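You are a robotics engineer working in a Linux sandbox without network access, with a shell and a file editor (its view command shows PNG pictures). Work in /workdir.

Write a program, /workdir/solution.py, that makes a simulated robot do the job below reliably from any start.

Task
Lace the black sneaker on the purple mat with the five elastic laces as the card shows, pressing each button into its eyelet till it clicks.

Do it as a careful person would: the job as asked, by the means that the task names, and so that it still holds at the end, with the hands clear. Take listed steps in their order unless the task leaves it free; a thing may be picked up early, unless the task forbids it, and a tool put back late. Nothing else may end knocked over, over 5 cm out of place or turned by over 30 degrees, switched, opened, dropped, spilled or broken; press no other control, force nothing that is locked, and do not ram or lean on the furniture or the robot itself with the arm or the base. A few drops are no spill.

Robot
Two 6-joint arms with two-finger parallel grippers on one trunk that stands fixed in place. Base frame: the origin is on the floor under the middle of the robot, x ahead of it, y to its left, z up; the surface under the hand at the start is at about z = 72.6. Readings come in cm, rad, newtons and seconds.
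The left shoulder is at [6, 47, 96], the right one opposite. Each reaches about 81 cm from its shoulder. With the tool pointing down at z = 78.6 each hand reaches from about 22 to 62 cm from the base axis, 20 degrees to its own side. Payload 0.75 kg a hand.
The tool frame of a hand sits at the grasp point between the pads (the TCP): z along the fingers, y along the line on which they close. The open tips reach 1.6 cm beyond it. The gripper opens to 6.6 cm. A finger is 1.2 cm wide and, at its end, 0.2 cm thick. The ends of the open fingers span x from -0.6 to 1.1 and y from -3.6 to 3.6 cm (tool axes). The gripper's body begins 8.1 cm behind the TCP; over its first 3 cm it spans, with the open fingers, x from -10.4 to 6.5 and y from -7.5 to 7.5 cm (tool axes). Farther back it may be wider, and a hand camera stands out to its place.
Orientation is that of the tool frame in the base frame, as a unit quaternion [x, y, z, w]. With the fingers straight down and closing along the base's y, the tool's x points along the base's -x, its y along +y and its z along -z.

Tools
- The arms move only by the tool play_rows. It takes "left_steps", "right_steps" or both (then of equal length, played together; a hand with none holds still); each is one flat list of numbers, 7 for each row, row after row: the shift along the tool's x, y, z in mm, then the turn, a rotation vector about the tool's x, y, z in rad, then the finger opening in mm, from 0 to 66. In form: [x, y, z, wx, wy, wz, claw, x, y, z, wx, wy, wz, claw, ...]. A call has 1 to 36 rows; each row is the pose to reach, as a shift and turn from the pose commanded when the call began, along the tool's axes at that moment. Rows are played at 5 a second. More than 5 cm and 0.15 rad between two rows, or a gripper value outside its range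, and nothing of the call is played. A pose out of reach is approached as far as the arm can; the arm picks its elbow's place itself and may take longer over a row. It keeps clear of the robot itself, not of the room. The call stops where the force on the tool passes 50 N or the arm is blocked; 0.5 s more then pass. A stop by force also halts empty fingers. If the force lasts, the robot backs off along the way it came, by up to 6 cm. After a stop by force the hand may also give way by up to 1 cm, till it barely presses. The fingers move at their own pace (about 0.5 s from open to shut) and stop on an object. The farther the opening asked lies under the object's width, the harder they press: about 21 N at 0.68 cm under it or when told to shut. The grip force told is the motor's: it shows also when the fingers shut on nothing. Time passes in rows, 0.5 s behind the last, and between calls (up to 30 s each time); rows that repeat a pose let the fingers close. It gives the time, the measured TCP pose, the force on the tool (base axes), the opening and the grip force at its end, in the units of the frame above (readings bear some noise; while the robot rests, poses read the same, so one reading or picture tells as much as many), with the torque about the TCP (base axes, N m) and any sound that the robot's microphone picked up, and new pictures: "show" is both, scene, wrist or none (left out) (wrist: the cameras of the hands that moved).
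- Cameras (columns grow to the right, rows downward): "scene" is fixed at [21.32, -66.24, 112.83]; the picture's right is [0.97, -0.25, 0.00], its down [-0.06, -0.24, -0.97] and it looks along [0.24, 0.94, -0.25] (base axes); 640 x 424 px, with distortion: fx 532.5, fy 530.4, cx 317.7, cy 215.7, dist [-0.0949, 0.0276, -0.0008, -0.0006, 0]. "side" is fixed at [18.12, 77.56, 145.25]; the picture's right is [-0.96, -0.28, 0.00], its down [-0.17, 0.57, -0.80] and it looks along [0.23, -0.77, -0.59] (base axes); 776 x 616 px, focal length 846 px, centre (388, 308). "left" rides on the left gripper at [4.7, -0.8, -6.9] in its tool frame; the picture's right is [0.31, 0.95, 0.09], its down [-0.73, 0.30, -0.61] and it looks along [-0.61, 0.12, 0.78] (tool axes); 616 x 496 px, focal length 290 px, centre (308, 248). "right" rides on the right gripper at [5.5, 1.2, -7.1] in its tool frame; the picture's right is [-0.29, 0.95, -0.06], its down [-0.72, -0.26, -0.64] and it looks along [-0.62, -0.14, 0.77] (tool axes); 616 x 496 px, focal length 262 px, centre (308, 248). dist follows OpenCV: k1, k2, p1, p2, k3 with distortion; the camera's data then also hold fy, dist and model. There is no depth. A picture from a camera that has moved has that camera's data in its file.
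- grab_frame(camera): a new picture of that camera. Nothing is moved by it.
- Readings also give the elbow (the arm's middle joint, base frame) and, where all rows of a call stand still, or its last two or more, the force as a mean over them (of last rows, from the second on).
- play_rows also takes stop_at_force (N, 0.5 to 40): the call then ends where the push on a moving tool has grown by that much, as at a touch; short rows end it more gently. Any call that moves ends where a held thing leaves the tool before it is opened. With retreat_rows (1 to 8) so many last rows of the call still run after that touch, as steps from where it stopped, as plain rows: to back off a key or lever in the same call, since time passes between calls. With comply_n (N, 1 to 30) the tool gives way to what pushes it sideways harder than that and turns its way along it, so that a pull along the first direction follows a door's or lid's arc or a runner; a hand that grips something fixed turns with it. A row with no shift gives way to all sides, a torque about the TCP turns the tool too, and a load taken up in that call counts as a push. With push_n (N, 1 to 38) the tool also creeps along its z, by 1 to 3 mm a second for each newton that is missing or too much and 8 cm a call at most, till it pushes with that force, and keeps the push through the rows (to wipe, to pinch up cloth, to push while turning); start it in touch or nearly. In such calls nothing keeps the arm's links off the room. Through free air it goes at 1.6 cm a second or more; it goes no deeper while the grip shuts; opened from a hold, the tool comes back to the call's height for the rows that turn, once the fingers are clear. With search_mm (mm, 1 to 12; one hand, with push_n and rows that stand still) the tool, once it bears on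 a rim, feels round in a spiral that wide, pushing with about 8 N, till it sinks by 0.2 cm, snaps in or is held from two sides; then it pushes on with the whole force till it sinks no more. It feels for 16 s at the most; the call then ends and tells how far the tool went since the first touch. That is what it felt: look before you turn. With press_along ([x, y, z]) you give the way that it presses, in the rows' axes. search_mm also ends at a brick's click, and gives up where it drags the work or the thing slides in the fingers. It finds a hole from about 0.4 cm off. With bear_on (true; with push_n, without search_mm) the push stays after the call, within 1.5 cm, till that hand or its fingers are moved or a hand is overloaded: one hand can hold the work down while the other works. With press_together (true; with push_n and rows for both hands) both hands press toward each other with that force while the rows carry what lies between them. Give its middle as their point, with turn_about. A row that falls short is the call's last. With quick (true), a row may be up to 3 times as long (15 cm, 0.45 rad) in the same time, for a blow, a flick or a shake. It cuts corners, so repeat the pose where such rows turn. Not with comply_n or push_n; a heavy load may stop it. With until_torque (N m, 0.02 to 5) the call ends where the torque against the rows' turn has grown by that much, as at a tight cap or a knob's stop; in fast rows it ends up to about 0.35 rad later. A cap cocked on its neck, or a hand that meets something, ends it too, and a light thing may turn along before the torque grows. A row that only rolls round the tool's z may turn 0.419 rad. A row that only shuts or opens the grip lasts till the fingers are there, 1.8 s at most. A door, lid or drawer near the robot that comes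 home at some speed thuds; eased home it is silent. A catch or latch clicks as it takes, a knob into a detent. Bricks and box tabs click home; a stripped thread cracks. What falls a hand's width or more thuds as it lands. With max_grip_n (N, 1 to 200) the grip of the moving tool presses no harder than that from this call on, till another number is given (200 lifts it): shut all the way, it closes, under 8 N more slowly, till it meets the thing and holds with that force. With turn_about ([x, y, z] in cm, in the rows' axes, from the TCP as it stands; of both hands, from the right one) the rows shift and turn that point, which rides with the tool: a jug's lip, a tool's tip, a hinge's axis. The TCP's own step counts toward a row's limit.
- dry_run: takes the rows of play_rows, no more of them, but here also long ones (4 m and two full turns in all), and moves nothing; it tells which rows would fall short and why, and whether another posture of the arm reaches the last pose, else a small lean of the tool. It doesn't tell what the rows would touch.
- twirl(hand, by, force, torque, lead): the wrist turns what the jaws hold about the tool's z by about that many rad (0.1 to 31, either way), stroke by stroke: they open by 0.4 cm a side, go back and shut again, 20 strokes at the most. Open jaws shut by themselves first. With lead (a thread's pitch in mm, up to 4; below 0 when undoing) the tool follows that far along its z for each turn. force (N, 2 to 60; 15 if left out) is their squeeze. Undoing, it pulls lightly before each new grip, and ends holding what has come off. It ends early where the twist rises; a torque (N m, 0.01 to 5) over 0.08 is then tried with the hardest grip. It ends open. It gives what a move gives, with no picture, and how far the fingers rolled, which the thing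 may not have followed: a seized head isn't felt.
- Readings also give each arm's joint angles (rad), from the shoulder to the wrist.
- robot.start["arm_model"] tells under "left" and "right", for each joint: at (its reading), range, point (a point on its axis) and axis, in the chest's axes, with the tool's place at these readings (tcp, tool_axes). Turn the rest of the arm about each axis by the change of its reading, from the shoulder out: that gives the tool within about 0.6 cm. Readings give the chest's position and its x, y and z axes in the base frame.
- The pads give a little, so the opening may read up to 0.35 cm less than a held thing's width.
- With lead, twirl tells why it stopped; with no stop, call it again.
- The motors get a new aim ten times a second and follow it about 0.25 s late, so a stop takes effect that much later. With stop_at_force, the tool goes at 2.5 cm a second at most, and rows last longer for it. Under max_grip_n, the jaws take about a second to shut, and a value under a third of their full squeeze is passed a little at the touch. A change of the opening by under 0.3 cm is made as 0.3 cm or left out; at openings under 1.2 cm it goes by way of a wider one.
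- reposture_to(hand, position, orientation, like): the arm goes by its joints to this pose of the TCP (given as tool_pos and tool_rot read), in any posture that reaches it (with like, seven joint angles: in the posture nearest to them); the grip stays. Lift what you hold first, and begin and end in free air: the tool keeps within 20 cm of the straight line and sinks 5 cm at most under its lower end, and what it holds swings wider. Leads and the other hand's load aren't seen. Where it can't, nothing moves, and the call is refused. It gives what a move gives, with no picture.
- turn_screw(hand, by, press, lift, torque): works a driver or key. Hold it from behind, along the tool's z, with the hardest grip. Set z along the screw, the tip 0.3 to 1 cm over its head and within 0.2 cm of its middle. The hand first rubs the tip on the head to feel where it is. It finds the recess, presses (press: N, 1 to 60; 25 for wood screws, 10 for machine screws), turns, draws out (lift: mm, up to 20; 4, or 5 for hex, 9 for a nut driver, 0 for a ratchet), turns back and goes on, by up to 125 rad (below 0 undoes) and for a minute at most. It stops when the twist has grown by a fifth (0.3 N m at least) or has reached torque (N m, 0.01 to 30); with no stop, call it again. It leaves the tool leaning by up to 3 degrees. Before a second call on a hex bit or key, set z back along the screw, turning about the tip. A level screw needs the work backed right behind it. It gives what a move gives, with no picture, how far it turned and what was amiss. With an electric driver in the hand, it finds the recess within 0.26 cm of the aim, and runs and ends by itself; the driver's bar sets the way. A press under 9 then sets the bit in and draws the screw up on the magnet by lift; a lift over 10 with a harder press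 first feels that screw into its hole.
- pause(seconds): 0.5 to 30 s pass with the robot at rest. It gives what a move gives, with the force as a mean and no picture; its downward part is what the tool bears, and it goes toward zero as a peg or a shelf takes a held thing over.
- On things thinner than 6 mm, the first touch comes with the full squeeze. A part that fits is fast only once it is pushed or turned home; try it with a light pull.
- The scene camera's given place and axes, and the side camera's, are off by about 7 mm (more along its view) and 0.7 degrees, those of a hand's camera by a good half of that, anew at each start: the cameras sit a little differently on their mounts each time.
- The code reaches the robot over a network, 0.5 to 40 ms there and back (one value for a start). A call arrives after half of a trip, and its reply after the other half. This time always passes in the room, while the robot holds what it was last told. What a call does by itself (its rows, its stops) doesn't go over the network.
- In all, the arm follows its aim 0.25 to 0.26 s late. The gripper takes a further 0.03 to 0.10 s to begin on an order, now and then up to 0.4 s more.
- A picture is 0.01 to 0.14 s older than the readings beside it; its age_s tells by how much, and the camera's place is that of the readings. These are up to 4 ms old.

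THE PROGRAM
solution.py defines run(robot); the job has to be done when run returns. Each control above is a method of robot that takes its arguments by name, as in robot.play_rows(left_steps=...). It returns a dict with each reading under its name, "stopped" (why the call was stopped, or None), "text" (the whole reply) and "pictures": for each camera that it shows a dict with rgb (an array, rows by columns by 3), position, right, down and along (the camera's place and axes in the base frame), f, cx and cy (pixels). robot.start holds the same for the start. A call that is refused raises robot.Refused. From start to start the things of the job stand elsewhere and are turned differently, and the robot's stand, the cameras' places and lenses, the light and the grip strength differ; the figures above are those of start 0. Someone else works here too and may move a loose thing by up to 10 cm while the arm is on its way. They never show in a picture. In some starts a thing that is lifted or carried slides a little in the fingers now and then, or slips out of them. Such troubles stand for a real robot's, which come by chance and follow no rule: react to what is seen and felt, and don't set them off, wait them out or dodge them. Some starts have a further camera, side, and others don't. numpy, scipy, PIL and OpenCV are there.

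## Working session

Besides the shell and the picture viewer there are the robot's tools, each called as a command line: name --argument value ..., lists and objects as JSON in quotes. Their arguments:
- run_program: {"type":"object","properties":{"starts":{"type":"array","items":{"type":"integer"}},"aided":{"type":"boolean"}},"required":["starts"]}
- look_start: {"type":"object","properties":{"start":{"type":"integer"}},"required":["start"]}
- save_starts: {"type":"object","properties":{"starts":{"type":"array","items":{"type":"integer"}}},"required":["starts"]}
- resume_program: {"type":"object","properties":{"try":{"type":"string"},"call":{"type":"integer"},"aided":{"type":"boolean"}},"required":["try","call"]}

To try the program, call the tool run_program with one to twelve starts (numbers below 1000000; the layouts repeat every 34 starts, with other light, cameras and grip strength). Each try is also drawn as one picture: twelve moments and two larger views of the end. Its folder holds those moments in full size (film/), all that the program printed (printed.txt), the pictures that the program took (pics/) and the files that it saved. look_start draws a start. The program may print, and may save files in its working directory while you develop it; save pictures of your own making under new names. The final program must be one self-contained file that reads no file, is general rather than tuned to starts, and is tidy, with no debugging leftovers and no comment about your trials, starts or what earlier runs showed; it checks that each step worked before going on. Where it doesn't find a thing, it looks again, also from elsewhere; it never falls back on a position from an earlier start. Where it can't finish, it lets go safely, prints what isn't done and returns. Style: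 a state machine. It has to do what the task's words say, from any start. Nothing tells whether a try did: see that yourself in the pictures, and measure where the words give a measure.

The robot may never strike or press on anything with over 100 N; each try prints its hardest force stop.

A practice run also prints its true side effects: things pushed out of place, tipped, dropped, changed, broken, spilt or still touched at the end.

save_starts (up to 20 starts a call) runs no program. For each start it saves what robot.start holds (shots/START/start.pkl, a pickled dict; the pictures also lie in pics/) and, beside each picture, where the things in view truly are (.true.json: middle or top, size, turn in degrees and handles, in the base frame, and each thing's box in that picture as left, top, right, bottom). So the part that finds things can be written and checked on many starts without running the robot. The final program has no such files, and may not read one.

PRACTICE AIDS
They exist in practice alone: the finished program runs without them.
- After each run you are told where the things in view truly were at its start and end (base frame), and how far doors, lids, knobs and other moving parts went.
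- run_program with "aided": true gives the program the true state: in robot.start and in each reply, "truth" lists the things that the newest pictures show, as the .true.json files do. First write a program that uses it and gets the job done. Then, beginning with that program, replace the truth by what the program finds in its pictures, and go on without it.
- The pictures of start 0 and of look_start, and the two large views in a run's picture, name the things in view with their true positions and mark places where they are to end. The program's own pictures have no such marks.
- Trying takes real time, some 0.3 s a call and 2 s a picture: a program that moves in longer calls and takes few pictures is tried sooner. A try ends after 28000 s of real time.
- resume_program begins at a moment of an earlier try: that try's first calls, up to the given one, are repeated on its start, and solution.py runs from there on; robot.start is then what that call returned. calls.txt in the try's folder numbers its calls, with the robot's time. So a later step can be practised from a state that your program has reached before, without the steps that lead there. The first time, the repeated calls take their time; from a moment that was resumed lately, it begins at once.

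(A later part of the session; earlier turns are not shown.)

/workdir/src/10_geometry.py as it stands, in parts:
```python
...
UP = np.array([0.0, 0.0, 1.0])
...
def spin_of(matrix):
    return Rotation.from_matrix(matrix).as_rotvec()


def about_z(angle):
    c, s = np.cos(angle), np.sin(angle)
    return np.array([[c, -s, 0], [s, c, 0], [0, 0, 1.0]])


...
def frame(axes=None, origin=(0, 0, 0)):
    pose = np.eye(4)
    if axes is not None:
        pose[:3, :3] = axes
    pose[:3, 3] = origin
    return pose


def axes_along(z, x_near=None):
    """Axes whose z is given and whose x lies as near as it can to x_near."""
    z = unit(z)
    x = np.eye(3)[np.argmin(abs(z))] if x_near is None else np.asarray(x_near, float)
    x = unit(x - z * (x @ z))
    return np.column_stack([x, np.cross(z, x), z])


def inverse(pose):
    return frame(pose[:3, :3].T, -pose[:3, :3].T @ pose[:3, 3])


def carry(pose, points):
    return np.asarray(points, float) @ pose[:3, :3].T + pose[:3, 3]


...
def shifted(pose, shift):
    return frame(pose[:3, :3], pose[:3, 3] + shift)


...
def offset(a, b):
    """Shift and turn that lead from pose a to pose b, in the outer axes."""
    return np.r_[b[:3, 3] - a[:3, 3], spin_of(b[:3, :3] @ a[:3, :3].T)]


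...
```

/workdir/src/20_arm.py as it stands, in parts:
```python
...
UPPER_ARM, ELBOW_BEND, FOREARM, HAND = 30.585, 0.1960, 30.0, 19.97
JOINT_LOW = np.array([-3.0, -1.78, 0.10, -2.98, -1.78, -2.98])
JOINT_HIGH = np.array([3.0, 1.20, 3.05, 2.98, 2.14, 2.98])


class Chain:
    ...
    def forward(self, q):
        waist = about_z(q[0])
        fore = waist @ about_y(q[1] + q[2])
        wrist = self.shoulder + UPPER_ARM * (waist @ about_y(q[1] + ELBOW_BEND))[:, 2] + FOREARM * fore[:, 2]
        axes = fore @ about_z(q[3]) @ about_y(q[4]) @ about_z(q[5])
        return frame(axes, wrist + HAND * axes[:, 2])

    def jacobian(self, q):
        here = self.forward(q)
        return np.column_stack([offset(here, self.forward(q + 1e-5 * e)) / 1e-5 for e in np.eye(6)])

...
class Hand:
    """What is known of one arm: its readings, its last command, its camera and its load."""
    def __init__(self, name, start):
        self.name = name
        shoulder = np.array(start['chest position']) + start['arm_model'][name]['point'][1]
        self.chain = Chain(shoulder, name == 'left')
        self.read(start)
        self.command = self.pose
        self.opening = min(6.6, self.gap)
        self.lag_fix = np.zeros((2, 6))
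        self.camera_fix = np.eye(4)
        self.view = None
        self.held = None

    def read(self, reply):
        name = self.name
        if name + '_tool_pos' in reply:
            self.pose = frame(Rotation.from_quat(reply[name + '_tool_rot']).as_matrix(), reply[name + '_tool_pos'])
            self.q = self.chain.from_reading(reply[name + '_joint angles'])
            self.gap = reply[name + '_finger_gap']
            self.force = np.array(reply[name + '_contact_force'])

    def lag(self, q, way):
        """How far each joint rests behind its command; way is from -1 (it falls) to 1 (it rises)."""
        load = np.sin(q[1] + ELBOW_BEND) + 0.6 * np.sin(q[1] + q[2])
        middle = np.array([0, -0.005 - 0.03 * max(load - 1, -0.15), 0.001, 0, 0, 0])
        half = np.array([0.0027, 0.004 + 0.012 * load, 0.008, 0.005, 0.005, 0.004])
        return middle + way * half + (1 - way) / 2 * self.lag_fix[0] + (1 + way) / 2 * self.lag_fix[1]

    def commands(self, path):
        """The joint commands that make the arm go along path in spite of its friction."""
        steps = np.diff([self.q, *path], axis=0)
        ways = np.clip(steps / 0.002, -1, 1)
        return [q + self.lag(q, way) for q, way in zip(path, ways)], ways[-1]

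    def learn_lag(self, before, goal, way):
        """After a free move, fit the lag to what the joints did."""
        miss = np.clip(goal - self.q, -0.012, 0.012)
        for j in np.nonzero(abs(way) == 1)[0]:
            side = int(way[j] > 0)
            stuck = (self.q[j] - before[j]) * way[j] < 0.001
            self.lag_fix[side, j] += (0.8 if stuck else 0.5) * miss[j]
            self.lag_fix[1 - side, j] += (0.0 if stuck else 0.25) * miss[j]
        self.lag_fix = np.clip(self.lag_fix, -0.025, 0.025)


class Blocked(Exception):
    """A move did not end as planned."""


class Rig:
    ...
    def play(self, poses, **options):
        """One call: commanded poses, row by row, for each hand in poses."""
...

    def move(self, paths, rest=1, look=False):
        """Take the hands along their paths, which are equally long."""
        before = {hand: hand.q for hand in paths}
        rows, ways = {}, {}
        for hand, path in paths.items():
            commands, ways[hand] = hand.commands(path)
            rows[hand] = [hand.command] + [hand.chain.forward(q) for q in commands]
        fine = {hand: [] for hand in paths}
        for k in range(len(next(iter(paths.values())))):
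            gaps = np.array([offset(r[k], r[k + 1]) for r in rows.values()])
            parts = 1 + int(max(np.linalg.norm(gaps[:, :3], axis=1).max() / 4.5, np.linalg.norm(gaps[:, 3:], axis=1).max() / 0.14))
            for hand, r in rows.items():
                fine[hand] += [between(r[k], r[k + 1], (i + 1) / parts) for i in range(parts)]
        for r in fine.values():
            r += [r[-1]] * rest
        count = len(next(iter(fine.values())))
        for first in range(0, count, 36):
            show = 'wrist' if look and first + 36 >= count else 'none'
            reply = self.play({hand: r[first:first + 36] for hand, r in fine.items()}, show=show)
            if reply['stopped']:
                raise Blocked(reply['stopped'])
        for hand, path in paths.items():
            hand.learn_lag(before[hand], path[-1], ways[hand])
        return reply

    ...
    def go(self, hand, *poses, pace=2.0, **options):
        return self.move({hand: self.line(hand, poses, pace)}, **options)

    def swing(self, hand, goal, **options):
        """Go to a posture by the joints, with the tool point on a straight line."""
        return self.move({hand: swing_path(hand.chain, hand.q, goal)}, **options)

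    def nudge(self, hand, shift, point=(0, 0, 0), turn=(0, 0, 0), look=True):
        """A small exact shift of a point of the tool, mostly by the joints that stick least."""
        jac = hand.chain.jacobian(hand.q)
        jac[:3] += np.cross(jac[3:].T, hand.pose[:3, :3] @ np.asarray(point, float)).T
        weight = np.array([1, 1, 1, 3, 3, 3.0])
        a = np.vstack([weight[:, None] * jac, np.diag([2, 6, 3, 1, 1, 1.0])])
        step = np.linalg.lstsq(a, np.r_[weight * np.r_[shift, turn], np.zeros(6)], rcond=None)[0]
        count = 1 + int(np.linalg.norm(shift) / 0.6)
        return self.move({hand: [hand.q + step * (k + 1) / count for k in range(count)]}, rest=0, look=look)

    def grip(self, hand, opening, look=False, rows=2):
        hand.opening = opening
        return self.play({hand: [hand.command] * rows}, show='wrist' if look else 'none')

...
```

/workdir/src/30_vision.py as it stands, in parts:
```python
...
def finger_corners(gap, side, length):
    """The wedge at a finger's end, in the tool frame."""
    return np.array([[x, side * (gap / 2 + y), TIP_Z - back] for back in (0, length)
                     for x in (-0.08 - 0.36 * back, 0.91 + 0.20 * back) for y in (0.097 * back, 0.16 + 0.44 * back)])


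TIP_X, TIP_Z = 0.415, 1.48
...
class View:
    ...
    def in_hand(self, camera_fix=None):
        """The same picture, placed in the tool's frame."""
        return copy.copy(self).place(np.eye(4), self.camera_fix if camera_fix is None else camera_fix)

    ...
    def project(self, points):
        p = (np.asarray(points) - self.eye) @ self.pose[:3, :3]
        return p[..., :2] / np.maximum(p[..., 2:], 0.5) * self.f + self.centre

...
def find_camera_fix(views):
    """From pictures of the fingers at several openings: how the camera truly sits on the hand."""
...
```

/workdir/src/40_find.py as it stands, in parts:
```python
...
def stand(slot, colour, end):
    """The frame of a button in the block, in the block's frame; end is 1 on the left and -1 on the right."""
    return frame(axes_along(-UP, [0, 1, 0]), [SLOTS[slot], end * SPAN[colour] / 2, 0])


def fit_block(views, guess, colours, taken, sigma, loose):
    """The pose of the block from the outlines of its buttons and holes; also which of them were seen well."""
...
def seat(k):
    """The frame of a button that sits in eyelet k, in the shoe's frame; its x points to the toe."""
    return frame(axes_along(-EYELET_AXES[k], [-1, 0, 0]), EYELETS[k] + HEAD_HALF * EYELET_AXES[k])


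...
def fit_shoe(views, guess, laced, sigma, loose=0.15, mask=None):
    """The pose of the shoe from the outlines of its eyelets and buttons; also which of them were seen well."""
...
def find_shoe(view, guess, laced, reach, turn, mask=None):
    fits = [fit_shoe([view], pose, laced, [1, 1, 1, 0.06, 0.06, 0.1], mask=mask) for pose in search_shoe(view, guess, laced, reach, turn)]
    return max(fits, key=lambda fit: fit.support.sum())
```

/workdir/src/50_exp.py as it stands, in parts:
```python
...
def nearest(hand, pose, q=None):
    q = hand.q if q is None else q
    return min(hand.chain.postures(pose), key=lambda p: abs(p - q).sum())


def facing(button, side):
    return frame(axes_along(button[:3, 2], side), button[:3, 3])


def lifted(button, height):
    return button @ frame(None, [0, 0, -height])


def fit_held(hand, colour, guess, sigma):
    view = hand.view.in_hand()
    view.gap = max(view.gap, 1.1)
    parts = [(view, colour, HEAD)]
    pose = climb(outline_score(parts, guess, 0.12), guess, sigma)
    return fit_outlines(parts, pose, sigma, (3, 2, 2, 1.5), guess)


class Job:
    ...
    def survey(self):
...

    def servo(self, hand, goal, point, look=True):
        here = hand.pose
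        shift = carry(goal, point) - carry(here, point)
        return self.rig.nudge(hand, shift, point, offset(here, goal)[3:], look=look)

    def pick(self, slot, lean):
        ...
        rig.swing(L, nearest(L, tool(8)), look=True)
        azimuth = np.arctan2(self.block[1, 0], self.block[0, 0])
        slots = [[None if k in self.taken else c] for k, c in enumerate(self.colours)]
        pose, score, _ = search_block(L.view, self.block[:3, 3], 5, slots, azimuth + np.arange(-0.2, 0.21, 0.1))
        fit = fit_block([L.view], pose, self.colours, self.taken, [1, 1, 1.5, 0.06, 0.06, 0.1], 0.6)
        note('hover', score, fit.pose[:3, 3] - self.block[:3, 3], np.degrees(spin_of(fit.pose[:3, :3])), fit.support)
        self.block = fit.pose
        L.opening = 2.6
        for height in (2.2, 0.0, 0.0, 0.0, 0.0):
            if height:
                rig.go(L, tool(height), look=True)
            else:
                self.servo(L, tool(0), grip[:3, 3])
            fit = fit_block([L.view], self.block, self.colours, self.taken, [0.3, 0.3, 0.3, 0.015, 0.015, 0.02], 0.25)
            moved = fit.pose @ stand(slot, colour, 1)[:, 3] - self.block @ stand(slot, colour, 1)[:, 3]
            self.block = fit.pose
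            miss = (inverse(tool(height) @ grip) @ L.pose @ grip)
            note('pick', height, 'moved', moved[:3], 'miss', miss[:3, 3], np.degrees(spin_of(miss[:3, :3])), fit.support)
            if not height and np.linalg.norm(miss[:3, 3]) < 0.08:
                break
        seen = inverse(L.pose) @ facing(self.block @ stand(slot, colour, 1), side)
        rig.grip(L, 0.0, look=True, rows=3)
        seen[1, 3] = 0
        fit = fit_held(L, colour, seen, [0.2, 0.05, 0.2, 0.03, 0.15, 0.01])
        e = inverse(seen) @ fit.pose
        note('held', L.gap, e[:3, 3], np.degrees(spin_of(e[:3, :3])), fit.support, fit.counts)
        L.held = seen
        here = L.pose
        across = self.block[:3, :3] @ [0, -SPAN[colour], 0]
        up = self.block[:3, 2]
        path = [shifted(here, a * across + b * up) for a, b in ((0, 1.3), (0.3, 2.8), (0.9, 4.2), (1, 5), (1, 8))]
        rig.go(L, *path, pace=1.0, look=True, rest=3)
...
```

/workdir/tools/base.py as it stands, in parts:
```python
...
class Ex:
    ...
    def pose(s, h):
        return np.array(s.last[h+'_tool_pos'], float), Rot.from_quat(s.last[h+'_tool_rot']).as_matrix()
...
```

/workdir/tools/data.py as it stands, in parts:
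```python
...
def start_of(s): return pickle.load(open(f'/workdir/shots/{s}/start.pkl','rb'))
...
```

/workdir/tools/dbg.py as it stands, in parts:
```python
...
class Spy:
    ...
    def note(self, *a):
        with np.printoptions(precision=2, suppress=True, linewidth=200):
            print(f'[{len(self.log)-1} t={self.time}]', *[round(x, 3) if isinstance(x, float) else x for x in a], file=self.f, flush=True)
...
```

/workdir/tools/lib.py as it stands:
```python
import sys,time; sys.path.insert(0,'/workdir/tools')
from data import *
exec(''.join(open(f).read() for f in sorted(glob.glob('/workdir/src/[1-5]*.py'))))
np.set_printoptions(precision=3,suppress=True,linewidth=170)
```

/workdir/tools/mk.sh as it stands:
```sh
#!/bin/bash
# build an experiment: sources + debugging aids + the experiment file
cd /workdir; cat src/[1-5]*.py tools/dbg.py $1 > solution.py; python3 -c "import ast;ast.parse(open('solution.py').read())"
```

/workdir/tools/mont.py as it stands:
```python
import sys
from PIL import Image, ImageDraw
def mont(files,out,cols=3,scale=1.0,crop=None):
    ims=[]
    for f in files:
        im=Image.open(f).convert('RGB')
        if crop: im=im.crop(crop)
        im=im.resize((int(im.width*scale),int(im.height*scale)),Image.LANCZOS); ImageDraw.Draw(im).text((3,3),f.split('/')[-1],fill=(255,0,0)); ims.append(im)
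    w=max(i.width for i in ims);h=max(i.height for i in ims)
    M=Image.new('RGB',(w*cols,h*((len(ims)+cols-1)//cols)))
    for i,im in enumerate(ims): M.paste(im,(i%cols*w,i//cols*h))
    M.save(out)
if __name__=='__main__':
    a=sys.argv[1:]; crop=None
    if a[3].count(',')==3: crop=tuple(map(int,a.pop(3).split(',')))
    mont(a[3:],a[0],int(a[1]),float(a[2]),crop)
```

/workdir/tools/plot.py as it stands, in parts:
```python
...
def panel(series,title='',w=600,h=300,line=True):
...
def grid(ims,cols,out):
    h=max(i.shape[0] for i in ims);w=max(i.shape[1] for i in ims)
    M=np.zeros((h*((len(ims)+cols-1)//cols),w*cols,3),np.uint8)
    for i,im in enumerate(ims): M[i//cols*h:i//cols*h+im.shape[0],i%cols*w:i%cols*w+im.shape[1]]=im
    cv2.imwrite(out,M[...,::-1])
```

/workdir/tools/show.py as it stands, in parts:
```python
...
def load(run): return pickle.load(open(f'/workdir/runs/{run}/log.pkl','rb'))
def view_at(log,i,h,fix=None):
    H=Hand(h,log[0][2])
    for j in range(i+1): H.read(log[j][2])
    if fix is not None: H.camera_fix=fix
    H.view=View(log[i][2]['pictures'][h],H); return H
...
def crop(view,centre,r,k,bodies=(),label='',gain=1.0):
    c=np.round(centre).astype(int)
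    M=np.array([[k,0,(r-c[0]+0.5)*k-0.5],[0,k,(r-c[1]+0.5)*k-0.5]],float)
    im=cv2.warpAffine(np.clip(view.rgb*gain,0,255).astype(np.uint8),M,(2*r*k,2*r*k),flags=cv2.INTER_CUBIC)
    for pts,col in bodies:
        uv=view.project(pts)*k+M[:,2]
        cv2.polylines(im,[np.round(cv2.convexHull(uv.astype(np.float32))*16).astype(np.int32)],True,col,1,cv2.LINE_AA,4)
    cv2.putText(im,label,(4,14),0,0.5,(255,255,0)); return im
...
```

run_program --starts '[9]'

```text
start 9: the program ran to its end; ended at 98 s after 127 calls; force stops 0; side effects: none; picture: runs/009_start9/film.png
truly, at the start (base frame, cm): white elastic lace middle [41.6, 13.3, 74.2]; white lace button middle [41.2, 15.4, 74.0], turned -80.0 degrees; white lace button middle [42.0, 11.2, 74.0], turned -80.0 degrees; orange elastic lace middle [34.7, 12.0, 74.2]; orange lace button middle [34.2, 14.6, 74.0], turned -80.0 degrees; orange lace button middle [35.2, 9.5, 74.0], turned -80.0 degrees; orange elastic lace middle [45.0, 14.0, 74.2]; orange lace button middle [44.6, 16.5, 74.0], turned -80.0 degrees; orange lace button middle [45.5, 11.4, 74.0], turned -80.0 degrees; blue elastic lace middle [48.5, 14.6, 74.2]; blue lace button middle [48.0, 17.3, 74.0], turned -80.0 degrees; blue lace button middle [49.0, 11.9, 74.0], turned -80.0 degrees; blue elastic lace middle [38.2, 12.7, 74.2]; blue lace button middle [37.7, 15.3, 74.0], turned -80.0 degrees; blue lace button middle [38.6, 10.0, 74.0], turned -80.0 degrees; lace block middle [41.6, 13.3, 72.9], turned -80.0 degrees
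truly, at the end (base frame, cm): white elastic lace middle [41.6, 13.3, 74.2]; white lace button middle [41.2, 15.4, 74.0], turned -80.0 degrees; white lace button middle [42.0, 11.2, 74.0], turned -80.0 degrees; orange elastic lace middle [34.7, 12.0, 74.2]; orange lace button middle [34.2, 14.6, 74.0], turned -80.0 degrees; orange lace button middle [35.2, 9.5, 74.0], turned -80.0 degrees; orange elastic lace middle [45.0, 14.0, 74.2]; orange lace button middle [44.6, 16.5, 74.0], turned -80.0 degrees; orange lace button middle [45.5, 11.4, 74.0], turned -80.0 degrees; blue elastic lace middle [48.5, 14.6, 74.2]; blue lace button middle [48.0, 17.3, 74.0], turned -80.0 degrees; blue lace button middle [49.0, 11.9, 74.0], turned -80.0 degrees; blue elastic lace middle [38.2, 12.7, 74.2]; blue lace button middle [37.7, 15.3, 74.0], turned -80.0 degrees; blue lace button middle [38.6, 10.0, 74.0], turned -80.0 degrees; lasted sneaker middle [42.7, -3.8, 77.4], turned -180.0 degrees
```

```bash
cd /workdir && cat > tools/t3.py <<'EOF'
import numpy as np,sys,glob; sys.path.insert(0,'tools')
from plot import *
X=np.load(sorted(glob.glob('runs/*/out.npy'))[-1]); n=len(X)//2
ims=[]
for j in range(6): ims.append(panel([(np.arange(n),(Y[:,j]-Y[:,6+j])*1e3) for Y in (X[:n],X[n:])],f'lag joint {j}',500,330))
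grid(ims,3,'view/m.png')
EOF
python3 tools/t3.py
```

```text
(no output)
```

View /workdir/view/m.png

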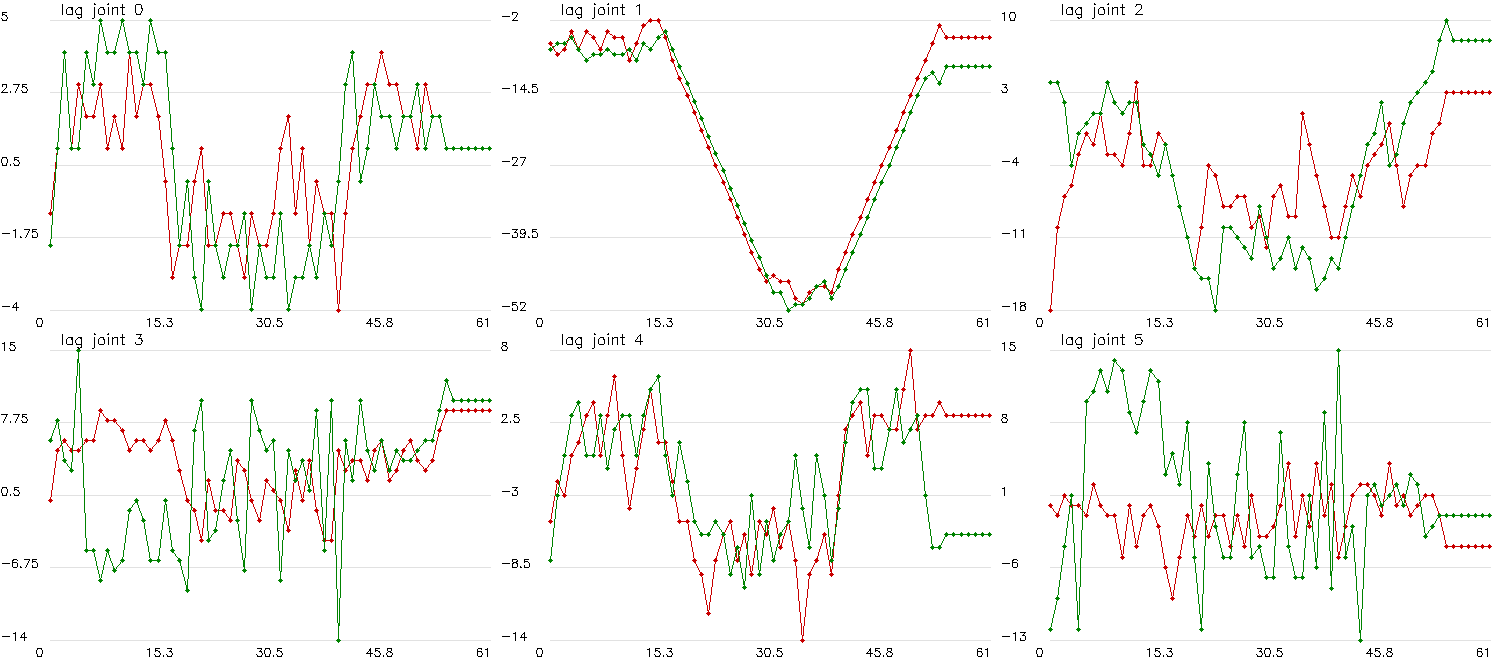

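```bash
cd /workdir && cat > tools/t3.py <<'EOF'
exec(open('tools/show.py').read())
from plot import *
X=np.load(sorted(glob.glob('runs/*/out.npy'))[-1]); n=len(X)//2
C=Hand('left',start_of(9)).chain
E=np.array([offset(C.forward(x[:6]),C.forward(x[6:12])) for x in X]); E[:,:3]=[x[12:]-C.forward(x[:6])[:3,3] for x in X]
ims=[panel([(np.arange(n),Y[:,j]*(1 if j<3 else 1e3)) for Y in (E[:n],E[n:])],f'err {j}',500,330) for j in range(6)]
grid(ims,3,'view/m.png')
EOF
python3 tools/t3.py
```

```text
(no output)
```

View /workdir/view/m.png

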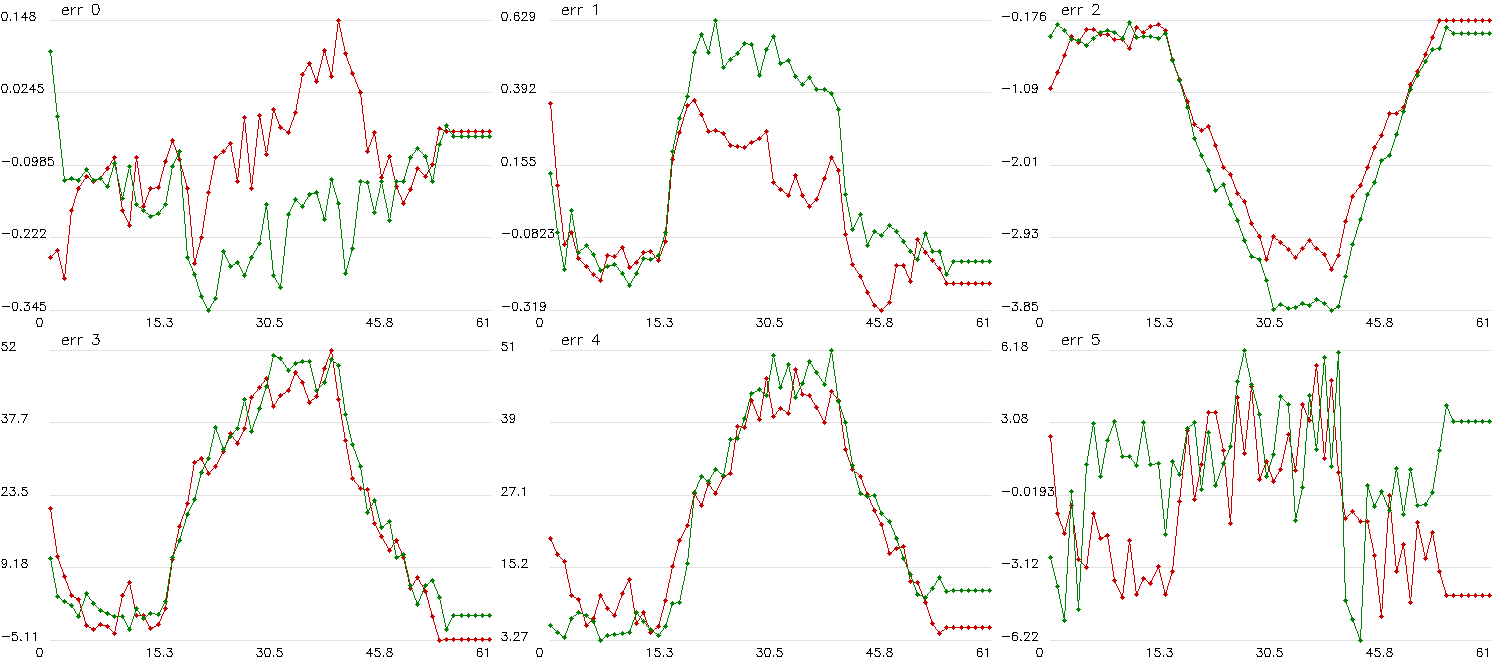

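```bash
cd /workdir && python3 - <<'EOF'
p='/workdir/src/20_arm.py'; s=open(p).read()
a=s.index('    def lag(self'); b=s.index('class Blocked')
s=s[:a]+'''    def lag(self, q, way):
        """How far each joint rests behind its command; way is from -1 (it falls) to 1 (it rises)."""
        load = np.sin(q[1] + ELBOW_BEND) + 0.6 * np.sin(q[1] + q[2])
        middle = np.array([0, -0.005 - 0.03 * max(load - 1, -0.15), 0.001, 0, 0, 0])
        half = np.array([0.0025, 0.004 + 0.012 * load, 0.008, 0.0035, 0.0045, 0.002])
        return middle + self.lag_fix[:6] + way * (half + self.lag_fix[6:])

    def commands(self, path):
        """The joint commands that make the arm go along path in spite of its friction."""
        steps = np.diff([self.q, *path], axis=0)
        ways = np.clip(steps / 0.002, -1, 1)
        return [q + self.lag(q, way) for q, way in zip(path, ways)], ways[-1]

    def learn_lag(self, before, goal, way):
        """After a free move, fit the lag to what the joints did (a Kalman filter)."""
        change = min(1.0, 0.02 + 1.2 * np.linalg.norm((goal - before)[1:3]) + 0.3 * np.linalg.norm((goal - before)[3:]))
        self.lag_doubt += change * (0.5 * np.diag(LAG_DOUBT ** 2) - 0.5 * self.lag_doubt)
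        jac = self.chain.jacobian(self.q)
        moved = abs(self.q - before) > 0.0025
        driven = moved | (abs(way) == 1)
        effect = jac @ np.hstack([np.diag(driven * 1.0), np.diag(way * driven)])
        noise = np.diag([0.035 ** 2] * 3 + [0.004 ** 2] * 3) + (jac * np.where(driven, 0, 0.0015 ** 2)) @ jac.T
        gain = self.lag_doubt @ effect.T @ np.linalg.inv(effect @ self.lag_doubt @ effect.T + noise)
        self.lag_fix += gain @ jac @ np.clip(goal - self.q, -0.02, 0.02)
        self.lag_doubt -= gain @ effect @ self.lag_doubt


'''+s[b:]
s=s.replace("self.lag_fix = np.zeros((2, 6))","self.lag_fix, self.lag_doubt = np.zeros(12), np.diag(LAG_DOUBT ** 2)")
s=s.replace("JOINT_HIGH = np.array([3.0, 1.20, 3.05, 2.98, 2.14, 2.98])\n","JOINT_HIGH = np.array([3.0, 1.20, 3.05, 2.98, 2.14, 2.98])\nLAG_DOUBT = np.array([1, 8, 5, 3, 3, 2, 1, 5, 3, 1.5, 2, 1]) / 1000\n")
s=s.replace("def move(self, paths, rest=1, look=False):","def move(self, paths, rest=1, look=False, free=True):")
s=s.replace('''        for hand, path in paths.items():
            hand.learn_lag(before[hand], path[-1], ways[hand])
''','''        for hand, path in paths.items():
            if free:
                hand.learn_lag(before[hand], path[-1], ways[hand])
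''')
s=s.replace("turn=(0, 0, 0), look=True):","turn=(0, 0, 0), **options):").replace("rest=0, look=look)","rest=0, **options)")
s=s.replace("np.diag([2, 6, 3, 1, 1, 1.0])","np.diag([2, 3, 3, 1, 1, 1.0])")
open(p,'w').write(s)
p='/workdir/src/50_exp.py'; s=open(p).read()
s=s.replace("def servo(self, hand, goal, point, look=True):","def servo(self, hand, goal, point, look=True, free=True):").replace("[3:], look=look)","[3:], look=look, free=free)")
s=s.replace('''        seen = inverse(L.pose) @ facing(self.block @ stand(slot, colour, 1), side)
        rig.grip(L, 0.0, look=True, rows=3)
        seen[1, 3] = 0
''','''        before = L.pose
        rig.grip(L, 0.0, look=True, rows=3)
        fit = fit_block([L.view], self.block, self.colours, self.taken, [0.3, 0.3, 0.3, 0.015, 0.015, 0.02], 0.25)
        note('shut', offset(before, L.pose), 'block', offset(self.block @ stand(slot, colour, 1), fit.pose @ stand(slot, colour, 1)), fit.support)
        self.block = fit.pose
        seen = inverse(L.pose) @ facing(self.block @ stand(slot, colour, 1), side)
        note('seen', seen[:3, 3], np.degrees(spin_of(seen[:3, :3])))
''')
s=s.replace("for height in (2.2, 0.0, 0.0, 0.0, 0.0):\n            if height:","for height in (2.2, 0.6, 0.0, 0.0, 0.0):\n            if height > 1:").replace("self.servo(L, tool(0), grip[:3, 3])","self.servo(L, tool(height), grip[:3, 3])")
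open(p,'w').write(s)
EOF
cat > tools/e6.py <<'EOF'
def sounds(rep):
    return [x for x in rep['text'].split('\n') if not x.startswith(('left', 'right', 'time', 'chest', 'truth'))]
def experiment(robot):
    job = Job(robot); rig, L, R = job.rig, job.left, job.right
    job.survey()
    rig.swing(R, nearest(R, frame(axes_along(-UP, [-1, -1, 0]), [35, -32, 100])))
    job.pick(1, 0.35)
    k = 0
    def tool(height, shift=(0, 0, 0)):
        return lifted(L.shoe @ seat(k) @ frame(about_z(0.35)), height) @ frame(None, shift) @ inverse(L.held)
    def state(tag, rep=None):
        old = L.shoe
        fit = fit_shoe([L.view], L.shoe, {}, [0.3, 0.3, 0.3, 0.02, 0.02, 0.02], 0.25)
        L.shoe = fit.pose
        miss = inverse(tool(0) @ L.held) @ L.pose @ L.held
        f = fit_held(L, 'blue', L.held, [0.2, 0.05, 0.2, 0.03, 0.15, 0.01]); e = inverse(L.held) @ f.pose
        note(tag, 'tip', carry(miss, [0, 0, 1.3]) - [0, 0, 1.3], np.degrees(spin_of(miss[:3, :3])), 'shoe', offset(old @ seat(k), L.shoe @ seat(k))[:3], 'F', L.force @ (L.pose @ L.held)[:3, :3], 'held', e[:3, 3], np.degrees(spin_of(e[:3, :3]))[1].round(), rep and sounds(rep))
    rig.go(L, shifted(L.pose, [0, 0, 9]))
    rig.swing(L, nearest(L, tool(9)), look=True, rest=3)
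    fit = find_shoe(L.view, L.shoe, {}, 5, 0.2)
    note('shoe', fit.pose[:3, 3] - L.shoe[:3, 3], np.degrees(spin_of(fit.pose[:3, :3])), fit.support)
    L.shoe = fit.pose
    tip = carry(L.held, [0, 0, 1.3])
    for height in (4, 1.8, 1.3, 1.0, 0.85, 0.65, 0.45, 0.25, 0.05):
        if height > 1.5: rep = rig.go(L, tool(height), look=True)
        else: rep = job.servo(L, tool(height), tip, free=height > 0.7)
        state(f'h{height}', rep)
    start = L.command; axis = (L.pose @ L.held)[:3, 2]
    for d in (0.3, 0.6, 0.9, 1.2, 1.6, 2.0, 2.5):
        rep = rig.play({L: [shifted(start, d * axis)]}, show='wrist')
        state(f'p{d}', rep)
        if 'lick' in rep['text']: break
    for d in (0.2, 0.4, 0.6, 1, 1.5, 2):
        rep = job.servo(L, tool(d), tip, free=False); state(f'pull{d}', rep)
    note([(t['name'], t['centre'], t['tilt']) for t in robot.truth if 'blue lace b' in t['name']])
EOF
tools/mk.sh tools/e6.py
```

```text
(no output)
```

run_program --starts '[9]' --aided true

```text
start 9: the program ran to its end; ended at 49 s after 35 calls; force stops 0; side effects: blue lace a is still touched; blue lace is still touched; picture: runs/010_start9/film.png
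truly, at the start (base frame, cm): white elastic lace middle [41.6, 13.3, 74.2]; white lace button middle [41.2, 15.4, 74.0], turned -80.0 degrees; white lace button middle [42.0, 11.2, 74.0], turned -80.0 degrees; orange elastic lace middle [34.7, 12.0, 74.2]; orange lace button middle [34.2, 14.6, 74.0], turned -80.0 degrees; orange lace button middle [35.2, 9.5, 74.0], turned -80.0 degrees; orange elastic lace middle [45.0, 14.0, 74.2]; orange lace button middle [44.6, 16.5, 74.0], turned -80.0 degrees; orange lace button middle [45.5, 11.4, 74.0], turned -80.0 degrees; blue elastic lace middle [48.5, 14.6, 74.2]; blue lace button middle [48.0, 17.3, 74.0], turned -80.0 degrees; blue lace button middle [49.0, 11.9, 74.0], turned -80.0 degrees; blue elastic lace middle [38.2, 12.7, 74.2]; blue lace button middle [37.7, 15.3, 74.0], turned -80.0 degrees; blue lace button middle [38.6, 10.0, 74.0], turned -80.0 degrees; lace block middle [41.6, 13.3, 72.9], turned -80.0 degrees
truly, at the end (base frame, cm): white elastic lace middle [44.0, 12.8, 74.2]; white lace button middle [43.5, 14.8, 74.0], turned -81.0 degrees; white lace button middle [44.4, 10.7, 74.0], turned -79.0 degrees; orange elastic lace middle [37.2, 11.3, 74.2]; orange lace button middle [36.6, 13.8, 74.0], turned -81.0 degrees; orange lace button middle [37.7, 8.8, 74.0], turned -79.0 degrees; orange elastic lace middle [47.1, 13.5, 74.3]; orange lace button middle [46.5, 15.9, 74.3], turned -91.0 degrees; orange lace button middle [47.9, 11.0, 74.0], turned -82.0 degrees; blue elastic lace middle [50.8, 14.3, 74.1]; blue lace button middle [50.2, 16.9, 74.0], turned -79.0 degrees; blue lace button middle [51.4, 11.6, 74.0], turned -77.0 degrees; blue elastic lace middle [38.5, -3.2, 82.1]; blue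 lace button middle [36.0, -2.6, 82.4], turned 158.0 degrees; blue lace button middle [40.6, -3.8, 81.1], turned 32.0 degrees; lasted sneaker middle [42.8, -3.8, 77.4], turned -180.0 degrees
```

```bash
cd /workdir && tail -n +5 runs/010_start9/debug.txt | cut -c1-260
```

```text
[4 t=11.5] hover 0.721 [ 1.69  1.83 -0.43] [-0.58  1.87 15.53] [0.88 0.86 0.76 0.92 0.54 0.64 0.92 0.9  0.86 0.77]
[5 t=13.2] pick 2.2 moved [0.55 0.12 0.19] miss [ 0.32 -0.47  0.14] [ 0.29 -0.38 -0.  ] [0.86 0.85 0.68 0.   0.   0.52 0.89 0.83 0.9  0.  ]
[6 t=14.4] pick 0.6 moved [ 0.44 -0.29  0.03] miss [ 0.05 -0.18 -0.7 ] [-0.2  -1.4  -0.09] [0.87 0.81 0.7  0.   0.   0.5  1.   0.8  0.94 0.  ]
[7 t=15.6] pick 0.0 moved [ 0.65 -0.5   0.03] miss [ 0.02 -0.17 -1.29] [-0.28 -2.77  0.01] [0.89 0.83 0.66 0.   0.   0.4  1.   0.8  0.95 0.  ]
[8 t=16.8] pick 0.0 moved [ 0.59 -0.41  0.01] miss [ 0.05 -0.18 -1.28] [-0.36 -3.19 -0.04] [0.86 0.86 0.68 0.   0.   0.47 1.   0.67 0.95 0.  ]
[9 t=18.1] pick 0.0 moved [ 0.58 -0.45 -0.01] miss [ 0.07 -0.15 -1.28] [-0.27 -3.23 -0.15] [0.88 0.86 0.7  0.   0.   0.4  1.   0.8  0.95 0.  ]
[10 t=19.4] shut [ 0.06 -0.14  0.01 -0.   -0.01 -0.  ] block [ 0.65  0.26 -0.12  0.01 -0.01  0.04] [0.08 0.88 0.06 0.15 0.24 0.   0.58 0.   0.2  0.  ]
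[10 t=19.4] seen [0.69 0.85 2.59] [-0.39 23.84  0.45]
[10 t=19.4] held 0.13 [-0.43 -0.16  0.27] [ 0.64 -5.1  -0.01] [0.43] [35]
[11 t=23.7] lifted 0.15 [0.16 0.03 0.1 ] [0.12 0.42 0.  ] [0.16] [38]
[13 t=29.2] shoe [ 3.01  1.11 -2.69] [-0.38  1.62  5.16] [1.   1.   1.   0.92 0.5  1.   1.   0.92 0.5 ]
[14 t=30.8] h4 tip [ 0.87  0.8  -2.05] [-1.51  1.05  0.2 ] shoe [ 0.27 -0.09  0.35] F [ 8.18  9.51 -4.02] held [ 0.03 -0.   -0.02] -1.0 []
[15 t=31.8] h1.8 tip [ 0.27  0.33 -1.23] [-0.68  0.31 -0.05] shoe [ 0.05 -0.05 -0.01] F [ 7.27  8.99 -5.43] held [ 0.11 -0.02  0.11] 1.0 []
[16 t=32.6] h1.3 tip [-0.11 -0.11 -1.39] [-0.02 -0.47 -0.14] shoe [ 0.01 -0.07  0.01] F [ 1.96  2.44 -2.16] held [ 0.06 -0.01  0.16] -1.0 []
[17 t=33.4] h1.0 tip [-0.04 -0.04 -0.98] [-0.03 -0.17  0.31] shoe [ 0.05  0.01 -0.01] F [-0.81 -2.38 -2.79] held [ 0.01 -0.    0.07] -7.0 []
[18 t=34.1] h0.85 tip [ 0.05 -0.03 -0.79] [ 0.2  -0.04 -0.44] shoe [0.01 0.01 0.01] F [ 4.34  5.4  -5.06] held [0.1  0.01 0.09] -2.0 []
[19 t=34.9] h0.65 tip [ 0.12  0.06 -0.59] [-0.25  0.19 -0.25] shoe [-0.01  0.03 -0.02] F [ 7.93  8.89 -5.79] held [ 0.15 -0.01  0.14] 1.0 []
[20 t=35.7] h0.45 tip [ 0.2   0.07 -0.25] [-0.75 -0.01 -0.18] shoe [0.01 0.04 0.02] F [ 7.54  8.82 -6.27] held [ 0.11  0.06 -0.1 ] -6.0 []
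[21 t=36.5] h0.25 tip [-0.01  0.02 -0.19] [-0.06 -0.06 -0.1 ] shoe [-0.02 -0.07  0.01] F [-2.96 -4.46  5.61] held [0.07 0.02 0.15] -3.0 []
[22 t=37.3] h0.05 tip [0.05 0.05 0.02] [-0.01  0.07  0.17] shoe [0.01 0.06 0.  ] F [ 8.12  8.87 -6.57] held [ 0.07  0.08 -0.12] -19.0 []
[23 t=38.1] p0.3 tip [0.06 0.02 0.32] [0.14 0.09 0.3 ] shoe [-0.02 -0.07  0.1 ] F [  3.86   4.62 -11.51] held [-0.15 -0.03  0.04] 1.0 []
[24 t=38.9] p0.6 tip [-0.09 -0.12  0.54] [-0.58  0.84  0.89] shoe [-0.06  0.06 -0.05] F [ 4.15  3.17 -4.49] held [-0.03 -0.03  0.19] -5.0 []
[25 t=39.7] p0.9 tip [-0.03 -0.46  0.98] [-0.11  0.88  0.37] shoe [0.13 0.24 0.31] F [ 6.56  7.54 -8.7 ] held [-0.04 -0.05  0.17] 1.0 []
[26 t=40.5] p1.2 tip [-0.04 -0.56  1.04] [0.45 0.77 0.01] shoe [ 0.09 -0.01 -0.02] F [ 5.98  7.22 -9.62] held [ 0.04  0.01 -0.04] 0.0 []
[27 t=41.2] p1.6 tip [-0.12 -0.68  1.22] [0.85 0.52 0.2 ] shoe [ 0.08 -0.08  0.  ] F [  5.01   6.72 -10.76] held [-0.3  -0.05 -0.05] -4.0 []
[28 t=42.0] p2.0 tip [-0.36 -0.77  1.35] [0.9  0.43 0.24] shoe [-0.04  0.08  0.03] F [  4.55   5.73 -12.24] held [-0.19  0.   -0.25] 1.0 []
[29 t=42.8] p2.5 tip [-0.56 -0.8   1.43] [1.32 0.35 0.55] shoe [ 0.   -0.07 -0.08] F [  7.68   8.47 -19.55] held [-0.3  -0.04 -0.04] -7.0 []
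[30 t=44.4] pull0.2 tip [-0.69 -0.29 -1.64] [-0.21 -1.37 -0.69] shoe [-0.24 -0.24 -0.29] F [ -8.31 -10.66   8.48] held [-0.03 -0.04  0.06] 2.0 []
[31 t=45.6] pull0.4 tip [-0.08 -0.23 -0.5 ] [-0.41 -0.52 -0.53] shoe [ 0.1   0.09 -0.02] F [-3.32 -3.06 -3.05] held [0.09 0.03 0.  ] -2.0 []
[32 t=46.4] pull0.6 tip [-0.41 -0.39 -1.58] [-0.12 -0.74 -0.55] shoe [-0.12 -0.09  0.03] F [ 1.05 -0.97  5.63] held [ 0.04 -0.02  0.16] 1.0 []
[33 t=47.4] pull1 tip [ 0.01 -0.25 -1.04] [-0.41  0.34 -0.18] shoe [ 0.07  0.06 -0.06] F [ 0.37  0.46 -3.58] held [ 0.01 -0.01  0.05] -0.0 []
[34 t=48.2] pull1.5 tip [-0.37 -0.07 -2.2 ] [-0.53  0.01 -0.31] shoe [-0.09 -0.08  0.02] F [1.7  2.09 5.52] held [ 0.06 -0.02  0.07] 1.0 []
[35 t=49.1] pull2 tip [-0.19 -0.32 -2.33] [-0.29 -0.06 -0.03] shoe [-0.06 -0.   -0.05] F [-5.31 -7.95  6.95] held [-0.03 -0.   -0.01] 0.0 []
[35 t=49.1] [('blue lace button', [50.2, 16.9, 74.0], 0), ('blue lace button', [51.4, 11.6, 74.0], 0), ('blue lace button', [36.0, -2.6, 82.4], 117), ('blue lace button', [40.6, -3.8, 81.1], 159)]
```

```bash
cd /workdir && head -5 runs/010_start9/debug.txt; P=runs/010_start9/pics; ls $P | grep png | head -16 | tr '\n' ' '; python3 tools/mont.py view/m.png 3 0.8 $(ls $P/*left.png | sed -n '4,9p')
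```

```text
[2 t=4.4] camera left [ 0.21 -0.05 -1.13] 0.523
[2 t=4.4] camera right [ 0.25  0.07 -0.76] 0.751
[2 t=4.4] block 0.705 ['orange', 'blue', 'white', 'orange', 'blue'] [40.88 11.75 72.9 ] [0.92 0.92 0.62 0.67 0.69 0.83 0.85 0.92 0.62 0.67]
[2 t=4.4] shoe [41.73 -3.48 77.87] [0, 1, 2, 3, 5, 6, 7, 8, 9]
[4 t=11.5] hover 0.721 [ 1.69  1.83 -0.43] [-0.58  1.87 15.53] [0.88 0.86 0.76 0.92 0.54 0.64 0.92 0.9  0.86 0.77]
000_left.png 000_right.png 000_scene.png 000_side.png 001_left.png 001_right.png 002_left.png 002_right.png 005_left.png 006_left.png 007_left.png 009_left.png 010_left.png 011_left.png 012_left.png 014_left.png 
```

View /workdir/view/m.png

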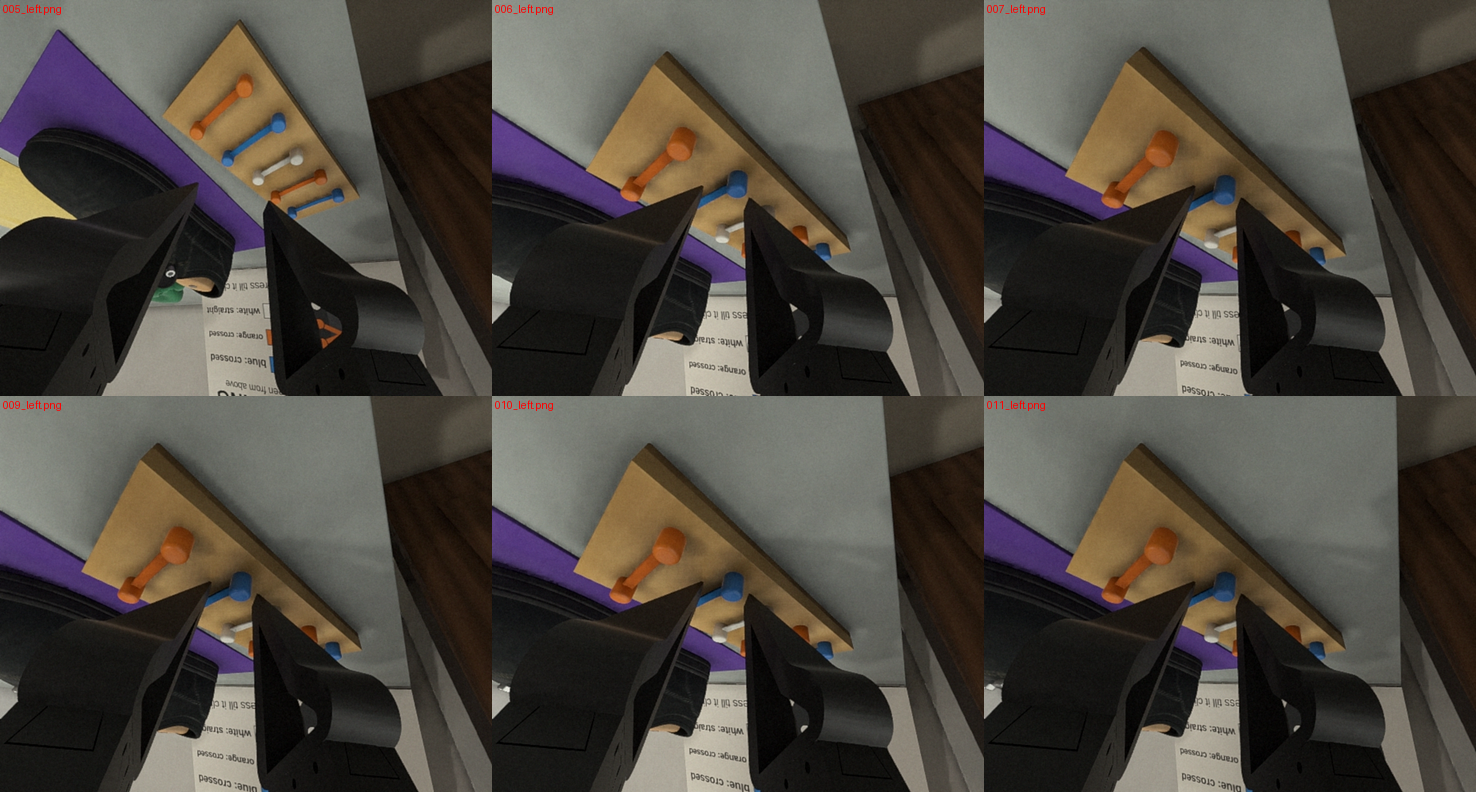

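```bash
cd /workdir && cat > tools/t4.py <<'EOF'
exec(open('tools/show.py').read())
log=load('010_start9'); vs=[view_at(log,i,'left').view for i in (0,1,2,4,5)]
for pick in ((0,),(1,),(2,),(3,),(4,),(0,1,2)):
    F,sup=find_camera_fix([vs[k] for k in pick]); print(pick,[vs[k].gap for k in pick],carry(inverse(F),[TIP_X,0,TIP_Z])-[TIP_X,0,TIP_Z],sup)
Fg=find_camera_fix([vs[3]])[0]
ims=[]
for v in vs[:3]:
    a=v.in_hand(Fg); b=v.in_hand(F)
    im=crop(a,a.project([0.4,0,0.5]),125,2,[(finger_corners(v.gap,s,3.2),(0,255,0)) for s in (-1,1)]+[(carry(Fg@inverse(F),finger_corners(v.gap,s,3.2)),(255,0,0)) for s in (-1,1)],gain=2); ims.append(im)
grid(ims,3,'view/m.png')
EOF
python3 tools/t4.py
```

```text
(0,) [6.59] [-0.544 -0.054  0.703] 0.8076923076923077
(1,) [6.59] [-0.546 -0.026  0.632] 0.7330367074527253
(2,) [3.0] [-0.445 -0.154 -1.179] 0.3075151515151515
(3,) [3.99] [-0.254 -0.218  0.047] 0.6862745098039216
(4,) [2.6] [-0.57   0.003  0.685] 0.9595838335334134
(0, 1, 2) [6.59, 6.59, 3.0] [ 0.207 -0.047 -1.132] 0.5229160634436741
```

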